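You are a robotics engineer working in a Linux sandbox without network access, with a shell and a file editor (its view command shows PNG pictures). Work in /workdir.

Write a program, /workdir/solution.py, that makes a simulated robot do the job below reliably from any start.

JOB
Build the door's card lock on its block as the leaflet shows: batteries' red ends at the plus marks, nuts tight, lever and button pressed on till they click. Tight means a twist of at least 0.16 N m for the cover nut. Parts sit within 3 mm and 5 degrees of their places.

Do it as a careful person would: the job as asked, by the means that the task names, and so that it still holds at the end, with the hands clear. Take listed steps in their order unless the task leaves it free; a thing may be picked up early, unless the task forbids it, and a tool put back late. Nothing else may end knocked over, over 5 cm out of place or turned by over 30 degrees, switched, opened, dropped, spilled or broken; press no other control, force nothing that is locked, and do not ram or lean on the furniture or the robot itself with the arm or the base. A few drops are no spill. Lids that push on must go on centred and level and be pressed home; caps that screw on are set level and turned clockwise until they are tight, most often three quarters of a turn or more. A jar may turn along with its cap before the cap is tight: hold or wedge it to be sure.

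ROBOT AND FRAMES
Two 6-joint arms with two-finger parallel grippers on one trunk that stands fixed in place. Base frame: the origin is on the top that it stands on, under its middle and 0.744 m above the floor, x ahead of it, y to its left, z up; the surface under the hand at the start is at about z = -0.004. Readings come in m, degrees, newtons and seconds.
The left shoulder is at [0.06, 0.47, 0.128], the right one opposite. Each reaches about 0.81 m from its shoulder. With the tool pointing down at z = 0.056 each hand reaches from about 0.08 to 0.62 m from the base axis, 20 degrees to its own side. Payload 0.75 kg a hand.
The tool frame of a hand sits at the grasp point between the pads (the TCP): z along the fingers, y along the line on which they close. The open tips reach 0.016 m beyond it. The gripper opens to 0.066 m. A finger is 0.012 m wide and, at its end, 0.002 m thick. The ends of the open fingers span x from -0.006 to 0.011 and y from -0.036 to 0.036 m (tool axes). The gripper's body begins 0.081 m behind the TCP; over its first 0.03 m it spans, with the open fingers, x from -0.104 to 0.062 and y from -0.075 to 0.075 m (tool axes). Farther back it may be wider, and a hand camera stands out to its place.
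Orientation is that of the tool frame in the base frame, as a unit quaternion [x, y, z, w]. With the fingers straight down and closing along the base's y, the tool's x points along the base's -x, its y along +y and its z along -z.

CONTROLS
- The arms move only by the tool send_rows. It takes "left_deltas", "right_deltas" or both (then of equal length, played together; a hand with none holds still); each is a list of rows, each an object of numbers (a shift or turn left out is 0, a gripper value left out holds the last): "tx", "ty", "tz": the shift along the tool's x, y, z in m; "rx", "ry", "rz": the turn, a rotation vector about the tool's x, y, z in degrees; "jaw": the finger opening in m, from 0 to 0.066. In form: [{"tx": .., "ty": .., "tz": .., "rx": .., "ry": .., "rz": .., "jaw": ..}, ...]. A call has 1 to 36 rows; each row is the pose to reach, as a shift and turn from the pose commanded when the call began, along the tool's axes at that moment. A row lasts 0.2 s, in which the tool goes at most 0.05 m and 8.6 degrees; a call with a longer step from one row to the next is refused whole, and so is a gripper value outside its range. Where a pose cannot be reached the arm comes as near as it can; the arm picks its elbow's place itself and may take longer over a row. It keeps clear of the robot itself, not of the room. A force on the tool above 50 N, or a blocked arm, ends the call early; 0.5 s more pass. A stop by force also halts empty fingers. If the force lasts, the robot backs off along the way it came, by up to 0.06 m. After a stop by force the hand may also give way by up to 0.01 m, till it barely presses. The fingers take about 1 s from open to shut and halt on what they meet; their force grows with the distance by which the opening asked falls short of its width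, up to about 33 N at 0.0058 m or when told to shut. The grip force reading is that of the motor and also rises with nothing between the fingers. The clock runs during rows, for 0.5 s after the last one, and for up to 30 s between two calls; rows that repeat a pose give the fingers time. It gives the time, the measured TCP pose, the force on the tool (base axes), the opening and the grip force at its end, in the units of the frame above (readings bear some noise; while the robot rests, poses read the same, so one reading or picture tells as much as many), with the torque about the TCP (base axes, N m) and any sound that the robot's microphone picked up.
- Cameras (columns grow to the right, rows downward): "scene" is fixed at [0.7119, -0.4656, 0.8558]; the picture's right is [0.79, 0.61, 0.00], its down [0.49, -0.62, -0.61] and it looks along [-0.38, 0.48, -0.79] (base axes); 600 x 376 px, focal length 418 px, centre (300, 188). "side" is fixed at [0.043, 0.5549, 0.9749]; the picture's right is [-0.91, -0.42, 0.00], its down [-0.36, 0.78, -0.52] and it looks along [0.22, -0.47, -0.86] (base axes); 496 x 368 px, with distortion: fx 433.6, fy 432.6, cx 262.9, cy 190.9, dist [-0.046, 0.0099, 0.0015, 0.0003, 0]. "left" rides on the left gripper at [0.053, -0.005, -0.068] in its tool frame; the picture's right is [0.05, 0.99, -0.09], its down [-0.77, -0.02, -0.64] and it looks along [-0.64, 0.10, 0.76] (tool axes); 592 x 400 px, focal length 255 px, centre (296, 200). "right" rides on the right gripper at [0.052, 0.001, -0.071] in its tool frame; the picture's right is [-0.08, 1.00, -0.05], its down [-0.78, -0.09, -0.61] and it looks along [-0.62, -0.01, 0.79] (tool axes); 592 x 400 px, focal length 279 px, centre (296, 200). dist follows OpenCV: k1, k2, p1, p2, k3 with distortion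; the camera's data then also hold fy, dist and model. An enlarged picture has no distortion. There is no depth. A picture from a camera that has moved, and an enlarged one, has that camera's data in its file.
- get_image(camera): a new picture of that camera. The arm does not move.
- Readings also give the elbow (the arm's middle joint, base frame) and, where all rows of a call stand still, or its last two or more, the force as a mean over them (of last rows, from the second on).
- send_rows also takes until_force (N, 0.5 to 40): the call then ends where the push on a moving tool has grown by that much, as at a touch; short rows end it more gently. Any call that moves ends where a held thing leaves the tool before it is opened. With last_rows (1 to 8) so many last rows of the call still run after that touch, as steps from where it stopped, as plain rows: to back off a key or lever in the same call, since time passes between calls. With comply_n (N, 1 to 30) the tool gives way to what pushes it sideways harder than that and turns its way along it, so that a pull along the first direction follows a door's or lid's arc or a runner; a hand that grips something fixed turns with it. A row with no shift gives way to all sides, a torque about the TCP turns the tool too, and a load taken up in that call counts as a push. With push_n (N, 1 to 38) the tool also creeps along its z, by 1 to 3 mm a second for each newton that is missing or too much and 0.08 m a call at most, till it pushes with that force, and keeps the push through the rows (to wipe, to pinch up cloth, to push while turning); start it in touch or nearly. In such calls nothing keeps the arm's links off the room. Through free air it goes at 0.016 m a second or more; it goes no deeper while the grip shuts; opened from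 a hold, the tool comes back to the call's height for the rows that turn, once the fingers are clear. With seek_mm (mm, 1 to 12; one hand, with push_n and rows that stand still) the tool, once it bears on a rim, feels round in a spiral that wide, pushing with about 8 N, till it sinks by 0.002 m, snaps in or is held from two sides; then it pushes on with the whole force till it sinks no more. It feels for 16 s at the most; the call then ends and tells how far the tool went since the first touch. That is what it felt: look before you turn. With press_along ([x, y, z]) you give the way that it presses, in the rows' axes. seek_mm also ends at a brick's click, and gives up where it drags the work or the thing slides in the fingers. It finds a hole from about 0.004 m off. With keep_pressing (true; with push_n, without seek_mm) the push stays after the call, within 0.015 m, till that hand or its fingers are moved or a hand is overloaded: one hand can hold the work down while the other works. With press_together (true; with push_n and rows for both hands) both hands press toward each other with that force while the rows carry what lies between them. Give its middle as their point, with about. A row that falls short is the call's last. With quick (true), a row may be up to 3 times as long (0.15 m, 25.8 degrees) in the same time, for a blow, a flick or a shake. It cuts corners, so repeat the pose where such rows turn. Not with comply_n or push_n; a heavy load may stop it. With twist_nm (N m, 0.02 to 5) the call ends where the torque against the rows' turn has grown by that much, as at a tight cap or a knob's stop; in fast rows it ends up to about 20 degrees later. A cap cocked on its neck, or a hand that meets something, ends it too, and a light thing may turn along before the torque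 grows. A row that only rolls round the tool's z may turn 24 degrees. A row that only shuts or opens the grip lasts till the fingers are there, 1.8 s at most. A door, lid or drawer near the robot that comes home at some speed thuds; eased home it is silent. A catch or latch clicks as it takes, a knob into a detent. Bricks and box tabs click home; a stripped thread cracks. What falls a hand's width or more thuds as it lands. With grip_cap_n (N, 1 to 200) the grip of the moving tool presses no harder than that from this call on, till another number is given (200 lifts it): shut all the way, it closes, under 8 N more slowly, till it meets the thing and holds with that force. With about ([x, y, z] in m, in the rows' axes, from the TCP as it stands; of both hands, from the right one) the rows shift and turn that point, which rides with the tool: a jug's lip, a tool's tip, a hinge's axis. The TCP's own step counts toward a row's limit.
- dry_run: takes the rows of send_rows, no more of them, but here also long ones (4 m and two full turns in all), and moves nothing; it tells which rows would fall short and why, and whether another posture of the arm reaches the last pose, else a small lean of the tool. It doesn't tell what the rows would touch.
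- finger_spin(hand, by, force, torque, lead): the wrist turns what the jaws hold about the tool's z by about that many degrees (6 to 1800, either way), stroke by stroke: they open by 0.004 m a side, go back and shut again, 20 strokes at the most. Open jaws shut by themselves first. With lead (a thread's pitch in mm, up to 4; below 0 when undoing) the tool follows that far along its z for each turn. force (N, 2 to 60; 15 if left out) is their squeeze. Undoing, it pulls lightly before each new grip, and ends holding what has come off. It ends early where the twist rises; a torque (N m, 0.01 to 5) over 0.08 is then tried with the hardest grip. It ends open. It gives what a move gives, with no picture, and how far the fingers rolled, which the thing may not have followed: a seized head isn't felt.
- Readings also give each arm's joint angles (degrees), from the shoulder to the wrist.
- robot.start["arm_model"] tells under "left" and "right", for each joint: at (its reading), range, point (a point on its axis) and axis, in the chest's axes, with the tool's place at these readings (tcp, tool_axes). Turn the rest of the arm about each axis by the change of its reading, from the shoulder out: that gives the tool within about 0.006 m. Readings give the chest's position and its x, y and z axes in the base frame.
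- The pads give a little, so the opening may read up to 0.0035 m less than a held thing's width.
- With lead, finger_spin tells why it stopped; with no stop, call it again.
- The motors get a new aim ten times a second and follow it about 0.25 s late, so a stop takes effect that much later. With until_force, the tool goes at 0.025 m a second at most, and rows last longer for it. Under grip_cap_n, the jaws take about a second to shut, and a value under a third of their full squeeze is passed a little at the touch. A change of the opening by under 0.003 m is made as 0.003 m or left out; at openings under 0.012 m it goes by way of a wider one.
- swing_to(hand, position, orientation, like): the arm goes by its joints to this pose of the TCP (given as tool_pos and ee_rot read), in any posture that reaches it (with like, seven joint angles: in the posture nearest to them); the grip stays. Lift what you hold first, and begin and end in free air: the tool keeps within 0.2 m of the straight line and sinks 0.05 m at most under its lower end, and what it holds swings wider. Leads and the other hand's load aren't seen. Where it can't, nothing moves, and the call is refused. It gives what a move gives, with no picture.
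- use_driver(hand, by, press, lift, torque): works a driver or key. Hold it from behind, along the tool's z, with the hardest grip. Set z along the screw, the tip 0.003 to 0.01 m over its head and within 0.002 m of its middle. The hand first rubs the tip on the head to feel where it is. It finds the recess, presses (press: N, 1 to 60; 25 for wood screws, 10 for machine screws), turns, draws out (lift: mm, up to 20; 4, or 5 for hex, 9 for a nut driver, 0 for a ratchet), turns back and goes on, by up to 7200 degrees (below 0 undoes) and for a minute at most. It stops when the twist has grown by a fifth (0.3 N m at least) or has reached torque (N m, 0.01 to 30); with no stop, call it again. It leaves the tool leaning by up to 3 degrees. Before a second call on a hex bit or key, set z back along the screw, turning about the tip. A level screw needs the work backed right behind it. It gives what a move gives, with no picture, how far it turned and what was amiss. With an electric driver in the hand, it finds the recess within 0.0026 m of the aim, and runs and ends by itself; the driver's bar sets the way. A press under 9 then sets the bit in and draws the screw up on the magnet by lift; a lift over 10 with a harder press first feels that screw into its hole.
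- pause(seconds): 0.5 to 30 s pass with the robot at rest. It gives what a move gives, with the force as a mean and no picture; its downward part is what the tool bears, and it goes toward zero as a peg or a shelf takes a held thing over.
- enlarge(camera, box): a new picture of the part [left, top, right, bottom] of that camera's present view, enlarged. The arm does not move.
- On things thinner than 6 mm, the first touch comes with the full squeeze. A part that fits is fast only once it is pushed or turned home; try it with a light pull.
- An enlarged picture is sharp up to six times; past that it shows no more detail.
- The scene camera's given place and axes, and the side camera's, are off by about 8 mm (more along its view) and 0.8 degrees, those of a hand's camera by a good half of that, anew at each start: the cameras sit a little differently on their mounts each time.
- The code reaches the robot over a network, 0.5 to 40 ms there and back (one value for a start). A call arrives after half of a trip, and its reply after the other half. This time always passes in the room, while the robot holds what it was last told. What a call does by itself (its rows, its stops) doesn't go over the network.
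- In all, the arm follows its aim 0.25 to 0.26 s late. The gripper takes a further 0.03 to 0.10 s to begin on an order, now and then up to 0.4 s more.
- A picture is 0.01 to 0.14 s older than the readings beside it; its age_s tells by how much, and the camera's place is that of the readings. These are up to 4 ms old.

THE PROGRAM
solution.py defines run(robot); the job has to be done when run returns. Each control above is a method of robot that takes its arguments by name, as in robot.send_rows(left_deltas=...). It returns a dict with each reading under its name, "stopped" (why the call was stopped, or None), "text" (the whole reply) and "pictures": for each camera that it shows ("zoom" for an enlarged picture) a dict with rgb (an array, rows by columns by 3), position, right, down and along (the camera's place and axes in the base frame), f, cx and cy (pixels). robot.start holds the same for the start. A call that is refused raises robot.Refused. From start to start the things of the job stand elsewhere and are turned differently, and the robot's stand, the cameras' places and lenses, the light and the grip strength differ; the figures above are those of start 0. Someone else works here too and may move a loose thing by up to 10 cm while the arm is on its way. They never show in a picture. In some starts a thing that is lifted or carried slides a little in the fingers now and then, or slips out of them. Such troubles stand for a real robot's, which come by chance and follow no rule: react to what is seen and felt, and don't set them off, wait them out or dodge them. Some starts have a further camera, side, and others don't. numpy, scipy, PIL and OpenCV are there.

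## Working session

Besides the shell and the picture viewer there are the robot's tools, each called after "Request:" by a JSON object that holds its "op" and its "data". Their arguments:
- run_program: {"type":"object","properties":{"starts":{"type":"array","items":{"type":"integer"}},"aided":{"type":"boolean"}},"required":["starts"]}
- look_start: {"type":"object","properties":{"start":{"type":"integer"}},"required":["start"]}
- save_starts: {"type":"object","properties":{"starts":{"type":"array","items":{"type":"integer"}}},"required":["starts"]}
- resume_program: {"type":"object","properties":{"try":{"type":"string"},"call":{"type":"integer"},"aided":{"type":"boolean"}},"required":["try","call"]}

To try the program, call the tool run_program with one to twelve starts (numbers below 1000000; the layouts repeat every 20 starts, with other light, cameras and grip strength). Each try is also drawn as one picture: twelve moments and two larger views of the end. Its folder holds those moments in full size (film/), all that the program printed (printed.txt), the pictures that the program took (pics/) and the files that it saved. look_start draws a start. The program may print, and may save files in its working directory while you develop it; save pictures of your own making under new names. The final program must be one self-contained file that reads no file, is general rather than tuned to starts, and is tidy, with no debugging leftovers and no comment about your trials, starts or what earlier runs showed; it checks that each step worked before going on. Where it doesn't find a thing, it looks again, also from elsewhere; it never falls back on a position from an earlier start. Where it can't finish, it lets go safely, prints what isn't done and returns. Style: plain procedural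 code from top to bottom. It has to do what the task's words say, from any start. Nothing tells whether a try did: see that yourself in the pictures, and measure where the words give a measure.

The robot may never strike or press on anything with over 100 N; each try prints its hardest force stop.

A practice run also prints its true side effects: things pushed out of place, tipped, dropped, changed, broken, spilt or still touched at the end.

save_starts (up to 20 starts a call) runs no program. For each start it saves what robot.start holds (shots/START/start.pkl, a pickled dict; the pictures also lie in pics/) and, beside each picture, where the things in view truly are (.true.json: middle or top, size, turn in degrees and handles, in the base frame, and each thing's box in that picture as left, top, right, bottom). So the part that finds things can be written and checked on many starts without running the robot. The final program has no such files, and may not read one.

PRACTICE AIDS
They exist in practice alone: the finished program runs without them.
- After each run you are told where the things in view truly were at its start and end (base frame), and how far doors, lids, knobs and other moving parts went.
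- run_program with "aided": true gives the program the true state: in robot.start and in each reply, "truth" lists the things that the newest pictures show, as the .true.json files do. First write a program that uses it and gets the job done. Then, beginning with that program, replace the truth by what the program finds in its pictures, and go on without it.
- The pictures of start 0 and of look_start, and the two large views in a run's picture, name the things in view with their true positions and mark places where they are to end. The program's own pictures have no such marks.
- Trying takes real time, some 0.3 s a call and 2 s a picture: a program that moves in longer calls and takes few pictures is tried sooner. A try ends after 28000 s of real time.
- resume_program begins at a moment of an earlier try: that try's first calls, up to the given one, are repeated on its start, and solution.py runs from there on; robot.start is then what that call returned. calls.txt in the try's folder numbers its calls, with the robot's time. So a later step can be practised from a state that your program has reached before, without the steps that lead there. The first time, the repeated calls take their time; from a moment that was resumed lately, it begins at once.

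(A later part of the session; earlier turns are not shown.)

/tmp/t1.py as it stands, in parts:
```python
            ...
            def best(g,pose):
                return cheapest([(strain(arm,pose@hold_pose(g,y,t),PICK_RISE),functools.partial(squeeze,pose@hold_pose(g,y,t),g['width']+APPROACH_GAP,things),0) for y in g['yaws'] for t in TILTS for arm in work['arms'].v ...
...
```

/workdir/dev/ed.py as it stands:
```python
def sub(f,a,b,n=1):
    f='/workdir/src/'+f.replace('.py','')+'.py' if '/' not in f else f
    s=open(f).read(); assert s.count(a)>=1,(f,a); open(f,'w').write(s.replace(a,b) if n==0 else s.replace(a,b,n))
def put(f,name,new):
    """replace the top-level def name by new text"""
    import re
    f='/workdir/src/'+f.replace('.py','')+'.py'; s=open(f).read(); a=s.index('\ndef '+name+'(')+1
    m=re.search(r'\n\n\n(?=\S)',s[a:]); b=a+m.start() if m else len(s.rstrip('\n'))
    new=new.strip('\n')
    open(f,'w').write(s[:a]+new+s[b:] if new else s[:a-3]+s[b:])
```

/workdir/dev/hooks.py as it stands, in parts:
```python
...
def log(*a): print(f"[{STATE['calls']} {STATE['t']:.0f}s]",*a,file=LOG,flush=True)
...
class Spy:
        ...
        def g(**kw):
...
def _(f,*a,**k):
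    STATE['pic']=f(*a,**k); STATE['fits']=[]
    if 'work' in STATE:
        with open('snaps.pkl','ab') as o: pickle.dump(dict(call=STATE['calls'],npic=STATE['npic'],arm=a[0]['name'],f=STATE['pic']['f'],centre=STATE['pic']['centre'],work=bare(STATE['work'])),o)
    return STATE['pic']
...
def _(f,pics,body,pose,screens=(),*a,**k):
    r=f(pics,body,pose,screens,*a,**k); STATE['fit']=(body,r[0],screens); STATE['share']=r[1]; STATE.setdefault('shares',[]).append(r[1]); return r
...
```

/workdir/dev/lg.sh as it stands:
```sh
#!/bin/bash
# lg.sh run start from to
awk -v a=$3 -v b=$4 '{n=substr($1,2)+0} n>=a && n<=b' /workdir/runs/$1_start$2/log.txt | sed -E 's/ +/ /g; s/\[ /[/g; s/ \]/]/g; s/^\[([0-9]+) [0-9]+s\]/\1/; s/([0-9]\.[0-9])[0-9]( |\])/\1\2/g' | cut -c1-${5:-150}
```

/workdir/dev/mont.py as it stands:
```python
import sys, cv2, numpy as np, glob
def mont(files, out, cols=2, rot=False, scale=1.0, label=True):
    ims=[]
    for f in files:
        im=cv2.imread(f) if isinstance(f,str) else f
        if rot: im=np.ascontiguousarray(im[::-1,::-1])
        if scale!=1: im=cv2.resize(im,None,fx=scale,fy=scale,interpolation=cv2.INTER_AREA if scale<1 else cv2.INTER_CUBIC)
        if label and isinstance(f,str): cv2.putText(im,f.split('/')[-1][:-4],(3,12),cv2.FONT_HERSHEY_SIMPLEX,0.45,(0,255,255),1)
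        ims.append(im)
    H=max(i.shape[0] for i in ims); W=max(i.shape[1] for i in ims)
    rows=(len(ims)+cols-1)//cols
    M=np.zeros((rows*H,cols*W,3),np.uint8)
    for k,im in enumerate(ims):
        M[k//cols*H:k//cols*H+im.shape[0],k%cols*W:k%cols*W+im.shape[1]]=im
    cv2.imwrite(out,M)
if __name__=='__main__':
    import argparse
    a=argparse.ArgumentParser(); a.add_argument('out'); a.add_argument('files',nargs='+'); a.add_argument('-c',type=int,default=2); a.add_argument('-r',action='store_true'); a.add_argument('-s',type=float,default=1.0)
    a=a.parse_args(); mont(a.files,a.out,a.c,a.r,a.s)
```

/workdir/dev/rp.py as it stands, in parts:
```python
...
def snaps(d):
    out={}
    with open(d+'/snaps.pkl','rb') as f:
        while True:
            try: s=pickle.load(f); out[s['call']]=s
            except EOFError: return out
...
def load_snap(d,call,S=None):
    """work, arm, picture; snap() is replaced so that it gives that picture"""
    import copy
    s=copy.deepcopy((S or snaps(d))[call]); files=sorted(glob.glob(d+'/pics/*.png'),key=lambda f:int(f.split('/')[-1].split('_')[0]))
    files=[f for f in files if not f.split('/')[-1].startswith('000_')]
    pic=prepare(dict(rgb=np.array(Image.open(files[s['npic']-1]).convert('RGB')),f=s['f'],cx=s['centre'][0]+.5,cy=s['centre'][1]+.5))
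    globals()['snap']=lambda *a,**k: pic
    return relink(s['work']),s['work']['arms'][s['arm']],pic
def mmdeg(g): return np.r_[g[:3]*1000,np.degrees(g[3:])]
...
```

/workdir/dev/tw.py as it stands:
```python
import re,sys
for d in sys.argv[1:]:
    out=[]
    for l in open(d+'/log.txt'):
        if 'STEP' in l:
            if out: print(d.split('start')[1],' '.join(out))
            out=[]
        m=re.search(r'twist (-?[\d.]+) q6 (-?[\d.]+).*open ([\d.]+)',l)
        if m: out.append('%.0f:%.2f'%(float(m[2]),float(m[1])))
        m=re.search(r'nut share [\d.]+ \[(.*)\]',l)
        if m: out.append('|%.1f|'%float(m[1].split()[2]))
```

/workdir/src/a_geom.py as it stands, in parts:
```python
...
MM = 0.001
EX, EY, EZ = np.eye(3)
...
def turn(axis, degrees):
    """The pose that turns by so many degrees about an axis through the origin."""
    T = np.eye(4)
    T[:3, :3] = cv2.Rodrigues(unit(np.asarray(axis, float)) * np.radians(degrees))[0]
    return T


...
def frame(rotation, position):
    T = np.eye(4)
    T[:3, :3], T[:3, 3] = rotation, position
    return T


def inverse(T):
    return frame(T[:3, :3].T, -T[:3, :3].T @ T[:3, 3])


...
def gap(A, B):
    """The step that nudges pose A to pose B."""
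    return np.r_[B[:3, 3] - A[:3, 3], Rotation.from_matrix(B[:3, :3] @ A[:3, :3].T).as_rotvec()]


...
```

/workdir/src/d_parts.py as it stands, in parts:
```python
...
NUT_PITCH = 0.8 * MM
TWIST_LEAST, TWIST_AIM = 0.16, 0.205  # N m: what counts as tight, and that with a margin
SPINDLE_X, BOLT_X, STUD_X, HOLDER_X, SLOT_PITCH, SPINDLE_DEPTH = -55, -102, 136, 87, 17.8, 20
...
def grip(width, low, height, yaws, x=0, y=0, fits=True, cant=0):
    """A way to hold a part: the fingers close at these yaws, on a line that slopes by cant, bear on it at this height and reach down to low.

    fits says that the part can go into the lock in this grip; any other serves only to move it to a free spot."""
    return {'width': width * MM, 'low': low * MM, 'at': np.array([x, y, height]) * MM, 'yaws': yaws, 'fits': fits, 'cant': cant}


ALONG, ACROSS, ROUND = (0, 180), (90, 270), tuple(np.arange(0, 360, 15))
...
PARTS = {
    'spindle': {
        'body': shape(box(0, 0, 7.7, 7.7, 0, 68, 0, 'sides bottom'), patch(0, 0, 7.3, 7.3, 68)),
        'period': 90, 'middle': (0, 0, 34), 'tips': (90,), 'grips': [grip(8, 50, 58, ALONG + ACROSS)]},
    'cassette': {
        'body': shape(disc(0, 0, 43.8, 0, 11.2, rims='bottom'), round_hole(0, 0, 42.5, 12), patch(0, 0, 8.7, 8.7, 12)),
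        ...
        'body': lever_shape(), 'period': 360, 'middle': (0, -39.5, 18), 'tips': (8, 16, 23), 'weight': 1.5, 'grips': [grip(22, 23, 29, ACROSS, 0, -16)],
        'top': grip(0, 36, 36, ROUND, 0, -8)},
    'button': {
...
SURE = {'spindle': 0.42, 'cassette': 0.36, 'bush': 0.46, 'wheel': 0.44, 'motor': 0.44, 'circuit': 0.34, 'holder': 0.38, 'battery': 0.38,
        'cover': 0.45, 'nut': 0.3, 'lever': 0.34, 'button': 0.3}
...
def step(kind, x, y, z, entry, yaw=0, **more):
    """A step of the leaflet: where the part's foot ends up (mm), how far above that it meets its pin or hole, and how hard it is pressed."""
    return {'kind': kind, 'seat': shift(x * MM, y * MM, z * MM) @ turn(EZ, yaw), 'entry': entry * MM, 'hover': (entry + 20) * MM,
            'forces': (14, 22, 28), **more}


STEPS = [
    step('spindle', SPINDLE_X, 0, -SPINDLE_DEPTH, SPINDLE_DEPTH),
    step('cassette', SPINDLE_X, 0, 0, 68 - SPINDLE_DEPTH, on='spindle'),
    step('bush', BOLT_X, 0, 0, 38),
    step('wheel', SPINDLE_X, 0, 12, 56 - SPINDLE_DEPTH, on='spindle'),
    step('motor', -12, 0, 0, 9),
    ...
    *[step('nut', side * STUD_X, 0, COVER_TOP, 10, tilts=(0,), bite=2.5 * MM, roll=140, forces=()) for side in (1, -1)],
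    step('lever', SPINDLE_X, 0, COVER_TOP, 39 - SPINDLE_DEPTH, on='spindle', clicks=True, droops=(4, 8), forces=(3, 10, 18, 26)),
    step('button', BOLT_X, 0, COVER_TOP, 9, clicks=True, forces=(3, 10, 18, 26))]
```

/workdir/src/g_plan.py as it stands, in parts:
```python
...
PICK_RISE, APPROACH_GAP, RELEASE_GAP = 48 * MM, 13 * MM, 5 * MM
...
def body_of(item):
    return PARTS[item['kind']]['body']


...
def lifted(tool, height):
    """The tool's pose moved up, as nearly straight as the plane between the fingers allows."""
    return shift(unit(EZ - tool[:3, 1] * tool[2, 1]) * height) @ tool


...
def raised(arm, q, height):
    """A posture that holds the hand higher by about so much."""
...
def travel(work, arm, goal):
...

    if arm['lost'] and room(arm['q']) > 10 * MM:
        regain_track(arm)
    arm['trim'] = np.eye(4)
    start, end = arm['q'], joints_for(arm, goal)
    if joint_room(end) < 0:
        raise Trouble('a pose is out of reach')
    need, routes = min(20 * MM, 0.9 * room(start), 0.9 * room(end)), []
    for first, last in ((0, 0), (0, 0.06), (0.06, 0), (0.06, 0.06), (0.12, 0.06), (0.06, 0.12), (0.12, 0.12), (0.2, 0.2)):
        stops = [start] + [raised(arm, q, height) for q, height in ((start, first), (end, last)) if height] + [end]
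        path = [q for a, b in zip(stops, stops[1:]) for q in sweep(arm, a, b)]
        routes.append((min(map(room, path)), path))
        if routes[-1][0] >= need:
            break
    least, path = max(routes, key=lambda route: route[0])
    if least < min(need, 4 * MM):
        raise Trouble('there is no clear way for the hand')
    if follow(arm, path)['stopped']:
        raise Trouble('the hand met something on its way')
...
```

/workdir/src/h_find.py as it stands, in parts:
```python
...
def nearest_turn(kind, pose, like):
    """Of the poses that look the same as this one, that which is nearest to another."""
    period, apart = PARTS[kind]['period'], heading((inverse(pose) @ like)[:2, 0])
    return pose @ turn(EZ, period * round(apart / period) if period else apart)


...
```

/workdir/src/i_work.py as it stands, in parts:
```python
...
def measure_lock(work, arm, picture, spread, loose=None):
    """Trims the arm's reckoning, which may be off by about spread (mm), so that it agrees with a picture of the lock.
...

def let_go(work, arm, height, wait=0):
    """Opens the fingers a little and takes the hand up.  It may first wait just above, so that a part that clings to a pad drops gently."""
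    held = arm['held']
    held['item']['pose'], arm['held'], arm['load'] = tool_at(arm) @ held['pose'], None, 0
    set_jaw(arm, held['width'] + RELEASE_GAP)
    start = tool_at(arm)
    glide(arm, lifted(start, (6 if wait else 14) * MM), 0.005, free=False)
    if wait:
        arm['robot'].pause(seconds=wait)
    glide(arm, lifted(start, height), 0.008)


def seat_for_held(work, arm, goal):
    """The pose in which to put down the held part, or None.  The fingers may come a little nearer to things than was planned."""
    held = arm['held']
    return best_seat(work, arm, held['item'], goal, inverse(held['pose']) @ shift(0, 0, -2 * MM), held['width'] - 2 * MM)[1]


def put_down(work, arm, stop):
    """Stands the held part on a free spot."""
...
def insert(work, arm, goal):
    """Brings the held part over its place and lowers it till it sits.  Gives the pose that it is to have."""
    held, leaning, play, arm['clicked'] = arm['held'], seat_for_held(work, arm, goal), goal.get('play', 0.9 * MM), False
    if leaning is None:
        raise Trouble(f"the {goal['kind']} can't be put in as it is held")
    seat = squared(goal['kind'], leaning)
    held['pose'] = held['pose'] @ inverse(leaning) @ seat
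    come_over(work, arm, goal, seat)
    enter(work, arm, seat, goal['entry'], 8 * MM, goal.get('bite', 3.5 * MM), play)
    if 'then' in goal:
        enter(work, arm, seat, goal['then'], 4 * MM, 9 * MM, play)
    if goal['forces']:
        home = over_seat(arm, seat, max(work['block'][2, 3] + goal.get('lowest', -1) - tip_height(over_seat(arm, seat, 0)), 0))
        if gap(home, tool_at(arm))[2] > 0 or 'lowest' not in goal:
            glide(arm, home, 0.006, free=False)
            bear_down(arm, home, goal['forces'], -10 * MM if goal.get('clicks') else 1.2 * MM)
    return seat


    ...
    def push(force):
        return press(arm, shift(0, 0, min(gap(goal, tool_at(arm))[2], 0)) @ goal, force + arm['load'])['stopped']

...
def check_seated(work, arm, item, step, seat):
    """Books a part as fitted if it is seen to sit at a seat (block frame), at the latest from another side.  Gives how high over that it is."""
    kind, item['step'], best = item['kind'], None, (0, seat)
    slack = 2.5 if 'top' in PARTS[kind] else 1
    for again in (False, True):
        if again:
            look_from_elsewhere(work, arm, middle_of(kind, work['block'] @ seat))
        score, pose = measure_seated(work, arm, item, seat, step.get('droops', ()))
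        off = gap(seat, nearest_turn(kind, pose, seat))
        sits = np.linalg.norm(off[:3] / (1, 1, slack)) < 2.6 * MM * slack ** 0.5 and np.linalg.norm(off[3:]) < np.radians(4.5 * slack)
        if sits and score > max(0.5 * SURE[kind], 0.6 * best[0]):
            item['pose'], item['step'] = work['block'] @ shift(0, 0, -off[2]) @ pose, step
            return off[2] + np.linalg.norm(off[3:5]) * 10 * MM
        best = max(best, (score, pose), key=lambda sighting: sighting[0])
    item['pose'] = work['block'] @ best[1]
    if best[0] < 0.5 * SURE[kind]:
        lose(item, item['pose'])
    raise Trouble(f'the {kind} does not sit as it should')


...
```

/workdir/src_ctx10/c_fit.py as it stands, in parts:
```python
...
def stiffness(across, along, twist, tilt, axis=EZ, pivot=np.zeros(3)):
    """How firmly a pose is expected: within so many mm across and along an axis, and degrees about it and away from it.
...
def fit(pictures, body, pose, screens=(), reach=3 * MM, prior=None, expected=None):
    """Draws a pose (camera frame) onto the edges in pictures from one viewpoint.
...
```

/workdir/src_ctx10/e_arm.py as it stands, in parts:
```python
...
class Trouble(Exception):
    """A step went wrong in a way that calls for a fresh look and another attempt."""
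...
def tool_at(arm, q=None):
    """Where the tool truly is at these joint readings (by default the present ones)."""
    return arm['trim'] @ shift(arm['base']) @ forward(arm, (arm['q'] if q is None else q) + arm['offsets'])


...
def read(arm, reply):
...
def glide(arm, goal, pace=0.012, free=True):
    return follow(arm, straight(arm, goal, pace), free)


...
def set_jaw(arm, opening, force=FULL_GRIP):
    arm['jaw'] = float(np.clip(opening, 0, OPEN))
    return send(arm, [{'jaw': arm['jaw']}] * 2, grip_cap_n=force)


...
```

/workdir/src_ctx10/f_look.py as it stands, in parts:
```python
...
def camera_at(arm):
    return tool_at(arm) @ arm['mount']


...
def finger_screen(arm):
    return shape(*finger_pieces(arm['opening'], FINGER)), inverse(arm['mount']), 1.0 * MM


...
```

```bash
cd /workdir && cat > /tmp/e.py <<'E'
exec(open('/workdir/dev/ed.py').read())
sub('g_plan',"""    for first, last in ((0, 0), (0, 0.06), (0.06, 0), (0.06, 0.06), (0.12, 0.06), (0.06, 0.12), (0.12, 0.12), (0.2, 0.2)):
        stops = [start] + [raised(arm, q, height) for q, height in ((start, first), (end, last)) if height] + [end]
""","""    rises = ((0, 0), (0, 0.06), (0.06, 0), (0.06, 0.06), (0.12, 0.06), (0.06, 0.12), (0.12, 0.12), (0.2, 0.2), (0.12, 0.01))
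    for outward, (first, last) in itertools.product((0, 12), rises):
        beside = end - (outward, 0, 0, 0, 0, 0)
        stops = [start] + [raised(arm, q, height) for q, height in ((start, first), (beside, last)) if height] + [end]
""")
put('i_work','let_go','''def let_go(work, arm, height, wait=0):
    """Opens the fingers a little, or more if one catches, and takes the hand up.

    It may first wait just above, so that a part that clings to a pad drops gently."""
    held = arm['held']
    held['item']['pose'], arm['held'], arm['load'] = tool_at(arm) @ held['pose'], None, 0
    for wider in (0, 10 * MM, 20 * MM):
        set_jaw(arm, held['width'] + PARTS[held['item']['kind']].get('release gap', RELEASE_GAP) + wider)
        start = tool_at(arm)
        glide(arm, lifted(start, (6 if wait else 14) * MM), 0.005, free=False)
        if arm['force'][2] > -8.5:
            break
        glide(arm, start, 0.005, free=False)
    else:
        raise Trouble(f"the fingers won't come off the {held['item']['kind']}")
    if wait:
        arm['robot'].pause(seconds=wait)
    glide(arm, lifted(start, height), 0.008)
''')
sub('i_work',"        push(4)\n","        push(2.5 - arm['load'])\n")
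sub('d_parts',"""        'top': grip(0, 36, 36, ROUND, 0, -8)},""","""        'release gap': 14 * MM, 'top': grip(0, 36, 36, ROUND, 0, -8)},""")
E
python3 /tmp/e.py
cat > dev/t5.py <<'E'
import sys,re,collections,numpy as np
v=[]
for d in sys.argv[1:]:
    L=open(d+'/log.txt').read().splitlines()
    for i,l in enumerate(L[:-1]):
        if '  jaw ' in l and 'jaw 0.0' not in l and 'feel' in L[i+1]:
            a=[float(x) for x in re.findall(r'-?\d+\.\d*(?:e-?\d+)?',L[i+1].split('err')[1])]; v.append((a[8],a[2],d[-3:],l[:12]))
print(len(v),sorted(v)[:8])
E
python3 dev/t5.py runs/04[12]_* runs/038*; python3 dev/tw.py runs/042_* | cut -c1-220 | sed 's/|[0-9.]*| //g'; awk 'length($(NF-1))>2' mc/?.txt | grep -v NONE
```

```text
415 [(-10.1, -13.72, '104', '[741 1253s] '), (-6.3, -0.14, '109', '[529 804s]  '), (-6.2, -6.79, 't92', '[241 299s]  '), (-6.2, -0.01, 't93', '[228 329s]  '), (-6.1, -2.26, '106', '[117 231s]  '), (-6.1, -1.66, '105', '[124 246s]  '), (-6.1, -0.09, '129', '[420 686s]  '), (-6.1, -0.07, 't94', '[344 436s]  ')]
102 -74:0.31
102 75:0.28
103 -78:0.08 -56:0.12 -49:0.19 -46:0.20 -44:0.27
103 74:0.15 68:0.10 48:0.28
104 -75:0.23 -72:0.25
104 75:0.10 67:0.15 62:0.20 59:0.22 56:0.27
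116 54:0.04 -93:0.13 -88:0.19 -85:0.25
116 93:0.12 86:0.17 82:0.23 79:0.28
125 -75:0.19 -72:0.20 -69:0.23 -66:0.26
125 58:0.12 50:0.17 45:0.22 42:0.23 40:0.32
127 -72:0.33
127 -160:0.02 145:0.25
129 57:0.11 64:0.18 67:0.24
129 -160:0.05 92:0.06 75:0.12 58:0.20 55:0.27
92 -75:0.19 -73:0.25
92 66:0.31
93 -58:0.17 -54:0.19 -51:0.27
93 93:0.17 88:0.21 85:0.22 83:0.25
94 -74:0.12 -66:0.16 -62:0.21 -59:0.23 -56:0.25
94 92:0.06 75:0.18 72:0.23
95 160:0.04 -23:0.04 136:0.03 -101:0.05 -58:0.18 -54:0.10 -45:0.07 -35:0.13 -29:0.15 -24:0.23 -21:0.20 -18:0.21 -15:0.23 -12:0.20 -10:0.20 -6:0.20 -3:0.11 -162:0.15
95 68:0.32
99 -51:0.15 -46:0.26
99 -157:0.12 -160:0.10 140:0.22 136:0.17 134:0.23
```

```bash
cd /workdir && cat > /tmp/e.py <<'E'
exec(open('/workdir/dev/ed.py').read())
sub('i_work',"        if arm['force'][2] > -8.5:","        if arm['force'][2] > -8 or gap(start, tool_at(arm))[2] > 5 * MM:")
sub('d_parts',"0.16, 0.205","0.16, 0.215")
E
python3 /tmp/e.py; cat > dev/t6.py <<'E'
exec(open('/workdir/dev/rp.py').read())
import re
for d in sys.argv[1:]:
    f=sorted(glob.glob(d+'/state_*_14.pkl'))
    if not f: continue
    work=pickle.load(open(f[-1],'rb')); s=d[-3:]
    for i in work['items']:
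        if i['step'] and i['kind'] in('spindle','cassette','wheel','lever','motor','circuit','holder'):
            m=work['block']@i['step']['seat']; g=mmdeg(gap(m,nearest_turn(i['kind'],i['pose'],m))); s+=' %s %5.1f'%(i['kind'][:4],g[5])
    L=open(d+'/log.txt').read()
    s+='   off:'+' '.join('%5.1f'%float(re.findall(r'SEATED '+k+r'.*?(\S+) *\]',L)[-1]) for k in('spindle','cassette','wheel','lever'))
    print(s)
E
python3 dev/t6.py runs/042_* runs/041_*
```

```text
102 spin   1.7 cass   1.8 whee   2.0 moto  -0.1 circ  -0.3 hold   0.0 leve   1.4   off:  1.7   0.0   0.2  -0.3
103 spin   0.2 cass   0.3 whee   0.9 moto  -0.1 circ   0.1 hold   0.1 leve   0.0   off:  0.2   0.1   0.7  -0.2
116 spin   0.4 cass   0.1 whee   1.6 moto   0.2 circ   0.1 hold  -0.2 leve   0.1   off:  0.4  -0.3   1.1  -0.3
125 spin  -3.0 cass  -2.8 whee  -1.0 moto   0.2 circ  -0.0 hold   0.0 leve  -2.2   off: -3.0   0.1   1.9   0.8
127 spin  -1.9 cass  -2.0 whee  -1.5 moto  -0.1 circ   1.3 hold  -0.1 leve  -1.8   off: -1.9  -0.1   0.3   0.1
129 spin  -0.3 cass  -0.1 whee  -0.1 moto  -0.3 circ   0.2 hold   0.0 leve  -1.2   off: -0.3   0.3   0.2  -0.8
t92 spin   1.1 cass   0.4 whee   1.1 moto   0.1 circ   0.4 hold  -0.0 leve   1.8   off:  1.1  -0.7  -0.0   0.7
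t93 spin   1.7 cass   1.6 whee   1.9 moto   0.1 circ   0.1 hold  -0.1 leve   1.8   off:  1.6  -0.0   0.3   0.1
t94 spin   0.0 cass  -0.1 whee   0.5 moto  -0.2 circ  -0.4 hold  -0.1 leve  -0.5   off:  0.0  -0.1   0.5  -0.6
t95 spin   0.3 cass   0.7 whee   0.4 moto   0.4 circ   0.3 hold  -0.0 leve   0.4   off:  0.3   0.4   0.1   0.1
t99 spin  -2.5 cass  -2.2 whee   0.7 moto   0.1 circ  -0.3 hold  -0.1 leve  -2.5   off: -2.5   0.3   3.2   0.0
100 spin  -0.4 cass  -0.4 whee   0.1 moto   0.4 circ   0.1 hold  -0.3 leve  -0.8   off: -0.4   0.1   0.6  -0.3
101 spin  -1.7 cass  -0.3 whee  -1.4 moto   0.3 circ  -0.0 hold  -0.1 leve   0.0   off: -1.7   1.3   0.3   1.7
105 spin  -0.3 cass   0.0 whee  -0.5 moto  -0.0 circ   0.1 hold  -0.2 leve  -0.4   off: -0.3   0.3  -0.1  -0.1
106 spin   0.7 cass   0.7 whee   1.2 moto   0.3 circ  -0.1 hold  -0.2 leve   0.6   off:  0.7   0.0   0.5  -0.1
109 spin  -0.3 cass  -0.3 whee   0.3 moto  -0.1 circ  -0.1 hold   0.0 leve  -0.2   off: -0.3   0.0   0.6   0.1
t88 spin  -1.3 cass  -1.7 whee  -0.6 moto   0.1 circ  -0.2 hold  -0.0 leve  -1.6   off: -1.3  -0.3   0.7  -0.3
t90 spin   0.2 cass   0.2 whee   0.5 moto   0.5 circ   0.1 hold   0.0 leve   0.6   off:  0.2  -0.1   0.2   0.3
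t91 spin  -0.2 cass  -0.4 whee  -0.1 moto   0.1 circ   0.1 hold  -0.1 leve   0.2   off: -0.2  -0.2   0.0   0.4
t97 spin   1.6 cass   2.0 whee   1.6 moto   0.3 circ   0.3 hold  -0.2 leve   0.3   off:  1.6   0.4   0.1  -1.3
t98 spin  -1.7 cass  -1.6 whee  -1.6 moto   0.1 circ  -0.3 hold  -0.0 leve  -2.4   off: -1.7   0.1   0.1  -0.7
```

```bash
cd /workdir && cat > dev/t7.py <<'E'
exec(open('/workdir/dev/rp.py').read())
for d in sys.argv[1:]:
    S=snaps(d); s=d[-3:]
    for f in sorted(glob.glob(d+'/o*_[ch]_button.jpg')+glob.glob(d+'/o*_c_lever.jpg')+glob.glob(d+'/o*_c.jpg')):
        call=int(f.split('/')[-1][1:5])
        if call not in S: continue
        work,arm,pic=load_snap(d,call,S); lv=[i for i in work['items'] if i['kind']=='lever'][0]
        if not lv['step'] and 'lever' not in f or np.linalg.norm(tool_at(arm)[:2,3]-lv['pose'][:2,3])>0.07: continue
        st=lv['step']; lv['step']=None; measure_lock(work,arm,pic,2,lv); cam=camera_at(arm); m=work['block']@STEPS[13]['seat']
        r=max((fit([pic],body_of(lv),inverse(cam)@m@turn(EZ,a),[finger_screen(arm)],2*MM,stiffness(.6,.5,5,1,cam[2,:3]))[:2] for a in(-3,0,3)),key=lambda f:f[1])
        s+=' %s:%.1f(%.2f)'%(f.split('/')[-1][1:9],mmdeg(gap(m,cam@r[0]))[5],r[1])
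    print(s)
E
python3 dev/t7.py runs/042_start{92,99,93,102}; n=$(grep "STEP 13" runs/042_start92/log.txt | head -1 | sed 's/\[\([0-9]*\) .*/\1/'); dev/lg.sh 042 92 $n 1000 150 | grep "PRESS\|SEATED\|heard\|plan\|jaw" | cut -c1-130; rm -f v/a.png; python3 dev/mont.py v/a.png $(ls runs/042_start92/o*_c_lever.jpg) $(ls runs/042_start92/o*_button.jpg | tail -3) -c 3 -s 0.7
```

```text
t92 0809_c_l:-0.3(0.23) 0812_c.j:2.9(0.08) 0821_c_l:2.4(0.21) 0897_h_b:4.0(0.40) 0899_h_b:1.1(0.32) 0911_c.j:-4.3(0.47) 0911_c_b:-4.3(0.47)
t99 0734_c_l:-2.4(0.37) 0776_h_b:-2.6(0.13) 0778_h_b:0.0(0.25) 0791_c.j:-0.0(0.38) 0791_c_b:-0.0(0.38)
t93 0774_c_l:1.8(0.36) 0812_h_b:1.9(0.37) 0814_h_b:1.0(0.32) 0826_c.j:2.0(0.17) 0826_c_b:2.0(0.17)
102 0783_c_l:1.5(0.42) 0853_h_b:1.2(0.78) 0855_h_b:1.5(0.75) 0869_c.j:1.5(0.80) 0869_c_b:1.5(0.80)
780 SEATED nut share 0.36/0.7 score 0.6 off [0.4 -0.4 0.3 0.2 0.7 0.] False
781 jaw 30.0 -> 30.0 tips 74.1 F [0.1 0.9 -4.2]
783 plan lever left w 22.0 tilt 8 direct q [70. -7. 140. -2. 22. 8.] cpu 0.1
789 jaw 0.0 -> 21.6 tips -24.3 F [-0.4 2.1 7.]
801 PRESS 4.5 err [-0.0 0.1 0.5 0.0 -0.3 0.1] F [-4.9 7.7 6.8]
802 PRESS 11.5 err [-0.4 -0.3 -0.7 0.0 -0.2 -0.0] F [2.7 -6.2 20.6]
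803 PRESS 19.5 err [-0.6 -0.5 -0.2 0.0 -0.2 -0.4] F [3.3 -6.6 32.6]
804 PRESS 27.5 err [-2.2 0.8 -16.9 1.8 0.9 -0.4] F [-1.4 2.2 27.5]
806 jaw 27.0 -> 27.6 tips 33.9 F [2.4 -5.2 -0.8]
809 SEATED lever share 0.16/0.3 score 0.2 off [1.3 -0.1 0.2 1.3 0.9 -2.1] False
810 jaw 3.0 -> 2.8 tips 75.2 F [-4.8 9.2 -2.8]
815 PRESS 8 err [2.9 0.7 1.1 -0.3 -0.4 0.0] F [0.4 0.9 14.6]
816 reply send_rows {} None heard: snap
816 PRESS 16 err [4.4 1.0 0.1 -0.2 -0.6 0.4] F [0.3 2. 18.5]
818 PRESS 4 err [4.9 1.3 0.4 -0.0 -0.5 0.4] F [0.5 3.9 7.2]
821 SEATED lever share 0.19/0.3 score 0.1 off [1.1 0.1 1.2 0.7 -1.4 0.7] True
822 jaw 30.0 -> 29.8 tips 146.0 F [4.9 1.3 2.4]
885 plan button right w 26.000000000000004 tilt 16 direct q [-10. -5. 142. 23. 37. -72.] cpu 0.5
892 jaw 0.0 -> 24.4 tips -47.0 F [0.9 0. 2.5]
904 PRESS 3 err [0.1 0.0 1.2 0.1 -0.1 -0.0] F [-4.3 -7.7 8.3]
905 reply send_rows {} None heard: snap
905 PRESS 10 err [-0.2 -0.4 0.2 0.0 -0.0 -0.0] F [-1.1 -2.1 17.3]
907 PRESS 4 err [-0.2 -0.5 0.2 0.0 -0.0 -0.0] F [1.4 2.4 10.8]
908 jaw 31.0 -> 31.4 tips 31.0 F [-0.5 1.1 1.7]
911 SEATED button share 0.62/0.6 score 0.6 off [0.3 0.0 0.0 0.0 -0.0 0.] True
```

View /workdir/v/a.png

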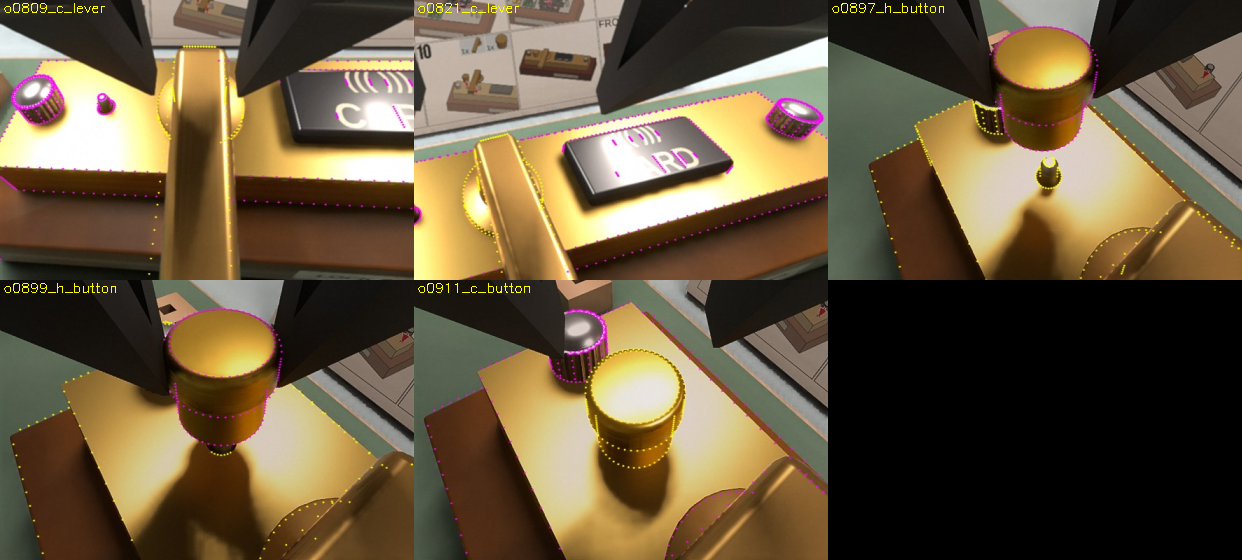

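```bash
cd /workdir && cat > dev/clk.py <<'E'
import sys,re
for d in sys.argv[1:]:
    L=open(d+'/log.txt').read(); s=d[-3:]
    if 'STEP 13' not in L: continue
    for l in L[L.index('STEP 13'):].splitlines():
        if 'STEP' in l: s+=' ||'
        if 'heard' in l: s+=' '+l.split('heard: ')[1][:4].upper()
        if 'jaw 3.0' in l: s+=' tamp'
        if 'PRESS' in l:
            a=[float(x) for x in re.findall(r'-?\d+\.\d*(?:e[-+]?\d+)?',l.split('err')[1])]; s+=' %.0f(%.0f)'%(a[8],a[2])
    print(s)
E
python3 dev/clk.py runs/04[12]_*
```

```text
100 || SNAP 7(0) 10(0) || 11(1) 19(0) SNAP 29(-1) 15(0)
101 || 10(0) 18(-1) 24(-6) 32(-10) tamp 16(1) 24(0) SNAP 35(-1) 13(0) || 11(1) SNAP 17(-0) 10(0)
105 || SNAP 9(1) 12(0) || 9(1) 18(1) SNAP 28(-0) 10(-0)
106 || 7(-1) 22(-0) SNAP 27(-1) 12(-0) || 9(2) SNAP 20(0) 14(0)
109 || 8(-0) 18(-2) 23(-9) tamp 19(0) 27(-0) SNAP 31(-1) 14(0) || 9(1) 18(1) 22(-8) 46(-0) tamp 16(1) SNAP 22(-0) 13(0)
t88 || 15(-0) SNAP 20(-0) 16(0) || 10(1) 18(1) SNAP 23(-1) 8(0)
t90 || 7(-0) SNAP 20(-2) 13(-0) || 10(1) 20(1) SNAP 28(0) 11(-0)
t91 || 6(0) SNAP 17(-1) 14(-0) || 14(1) 18(1) SNAP 29(0) 13(-0)
t97 || 12(-1) 20(-1) 28(-1) 28(-17) tamp 14(0) 27(-0) 30(-0) 35(-0) SNAP 39(-0) 9(0) || 6(0) 14(0) 24(-0) SNAP 33(-4) 9(0)
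t98 || 12(-3) SNAP 16(-0) 6(-0) || 7(2) 19(2) 27(1) 39(1) tamp 14(1) SNAP 29(0) 9(0)
102 || 5(0) 22(-0) SNAP 24(-1) 12(0) || 7(1) 17(1) 23(0) SNAP 42(-1) 13(0)
103 || SNAP 15(-1) 12(0) || SNAP 10(0) 10(0)
104 || 4(1) SNAP 16(-1) 11(0) POP || || || || ||
116 || 15(-1) 20(-0) 19(-18) tamp 17(1) 25(1) 28(1) 32(0) SNAP 39(0) 3(0) || || 10(1) SNAP 18(-0) 9(0)
125 || 9(1) 21(0) 26(-3) 25(-13) tamp 12(-0) 24(-0) 31(-0) SNAP 43(-0) 7(0) || 6(1) 16(1) SNAP 24(-0) 5(-0)
127 || 8(-2) 16(-1) SNAP 34(-0) 12(-0) || 9(1) 19(1) SNAP 30(0) 10(0)
129 || 4(0) SNAP 22(-2) 17(-0) || 13(1) 18(1) SNAP 26(-1) 13(0)
t92 || 7(1) 21(-1) 33(-0) 28(-17) tamp 15(1) SNAP 18(0) 7(0) || 8(1) SNAP 17(0) 11(0)
t93 || SNAP 10(-0) 6(-0) || 13(1) SNAP 14(-0) 9(0)
t94 || 6(1) SNAP 22(-1) 14(-0) || 8(2) 16(2) SNAP 27(1) 14(1)
t95 || 6(-1) SNAP 16(-1) 14(0) || 12(0) SNAP 17(-0) 12(-0)
t99 || SNAP 8(-0) 10(-0) || 12(1) 19(1) SNAP 28(-1) 11(0)
```

```bash
cd /workdir && cat > /tmp/e.py <<'E'
exec(open('/workdir/dev/ed.py').read())
sub('d_parts',"droops=(4, 8), forces=(3, 10, 18, 26))","droops=(4, 8), forces=(3, 10, 16))")
sub('i_work',"-10 * MM if goal.get('clicks') else 1.2 * MM","-4 * MM if goal.get('clicks') else 1.2 * MM")
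sub('i_work',"""    if goal['forces']:
        home""","""    if goal.get('on') == 'spindle':
        seat = frame(nearest_turn(goal['kind'], work['block'] @ goal['seat'], seat)[:3, :3], seat[:3, 3])
    if goal['forces']:
        home""")
sub('i_work','''"""Brings the held part over its place and lowers it till it sits.  Gives the pose that it is to have."""''','''"""Brings the held part over its place and lowers it till it sits.  Gives the pose that it is to have.

    What goes on the spindle meets it as that stands, and is then turned square with the block."""''')
sub('i_work',"""    slack = 2.5 if 'top' in PARTS[kind] else 1
""","""    slack = 2.5 if 'top' in PARTS[kind] else 1
    enough = SURE[kind] * (0.3 if step.get('clicks') and arm['clicked'] else 0.5)
""")
sub('i_work',"score > max(0.5 * SURE[kind], 0.6 * best[0])","score > max(enough, 0.6 * best[0])")
sub('i_work',"if best[0] < 0.5 * SURE[kind]:","if best[0] < enough:")
E
python3 /tmp/e.py
grep -h SEATED runs/04[12]_*/log.txt | awk '{print $4,$8}' | sort | awk '{a[$1]=a[$1]" "$2; n[$1]++; if(n[$1]<=7) b[$1]=a[$1]} END{for(k in b) print "seated",k,b[k]}'; grep -h " measure .* True" runs/04[12]_*/log.txt | awk '{print $4,$7}' | sort | awk '{a[$1]=a[$1]" "$2; n[$1]++; if(n[$1]<=9) b[$1]=a[$1]} END{for(k in b) print "loose",k,b[k]}';  grep -h "lock share" runs/04[12]_*/log.txt | awk '{split($5,a,"/"); print (a[1]>a[2]?a[1]:a[2])}' | sort | head -12 | tr '\n' ' '; echo; grep -h "FOUND" runs/04[12]_*/log.txt | awk 'length>300' | tr ';' '\n' | sed 's/.*cpu [0-9]*//' | awk '{print $1,$2}' | sort | awk '{a[$1]=a[$1]" "$2; n[$1]++; if(n[$1]<=6) b[$1]=a[$1]} END{for(k in b) print "survey",k,b[k]}'; grep -h FOUND runs/04[12]_*/log.txt | awk 'length>300{printf $4" "}'
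```

```text
seated battery  0.43 0.48 0.49 0.51 0.51 0.51 0.53
seated spindle  0.52 0.59 0.60 0.63 0.63 0.63 0.64
seated wheel  0.55 0.62 0.63 0.66 0.67 0.70 0.70
seated nut  0.54 0.58 0.59 0.59 0.60 0.61 0.61
seated cassette  0.52 0.54 0.54 0.54 0.54 0.54 0.55
seated motor  0.50 0.60 0.60 0.63 0.63 0.64 0.64
seated bush  0.66 0.67 0.68 0.70 0.71 0.71 0.72
seated circuit  0.61 0.63 0.63 0.69 0.69 0.69 0.70
seated holder  0.61 0.62 0.63 0.64 0.66 0.67 0.68
seated lever  0.00 0.09 0.17 0.18 0.21 0.24 0.24
seated cover  0.68 0.68 0.70 0.72 0.73 0.73 0.75
seated button  0.38 0.48 0.51 0.51 0.51 0.53 0.54
loose battery  0.55 0.56 0.57 0.58 0.58 0.58 0.58 0.59 0.60
loose spindle  0.52 0.53 0.58 0.60 0.62 0.62 0.63 0.63 0.63
loose wheel  0.80 0.82 0.82 0.82 0.83 0.83 0.83 0.83 0.83
loose nut  0.29 0.37 0.40 0.40 0.42 0.42 0.46 0.47 0.48
loose cassette  0.47 0.48 0.58 0.58 0.59 0.59 0.60 0.60 0.61
loose motor  0.63 0.65 0.65 0.65 0.67 0.67 0.69 0.69 0.69
loose bush  0.63 0.68 0.69 0.70 0.70 0.72 0.73 0.73 0.74
loose circuit  0.62 0.63 0.65 0.66 0.67 0.67 0.68 0.68 0.68
loose holder  0.38 0.38 0.40 0.65 0.66 0.67 0.67 0.69 0.69
loose lever  0.38 0.38 0.38 0.40 0.40 0.43 0.43 0.43 0.44
loose cover  0.69 0.72 0.74 0.74 0.75 0.75 0.77 0.77 0.78
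loose button  0.44 0.45 0.46 0.48 0.50 0.51 0.51 0.51 0.52
0.00 0.00 0.00 0.00 0.00 0.00 0.00 0.00 0.00 0.00 0.00 0.01 
survey battery  0.36 0.38 0.39 0.39 0.39 0.39
survey spindle  1.00 1.00 1.00 1.00 1.00 1.00
survey wheel  0.51 0.54 0.56 0.58 0.58 0.64
survey nut  0.22 0.24 0.26 0.28 0.28 0.28
survey cassette  0.46 0.46 0.50 0.50 0.52 0.53
survey motor  0.38 0.40 0.45 0.47 0.51 0.51
survey bush  0.53 0.55 0.61 0.64 0.64 0.66
survey circuit  0.35 0.37 0.39 0.41 0.42 0.43
survey holder  0.45 0.46 0.48 0.49 0.49 0.50
survey lever  0.36 0.37 0.38 0.38 0.40 0.41
survey cover  0.57 0.64 0.64 0.67 0.68 0.69
survey button  0.33 0.35 0.36 0.36 0.36 0.38
9 8 8 8 12 8 8 8 8 8 8 8 8 8 8 8 8 8 8 10 8 13 16 8 
```

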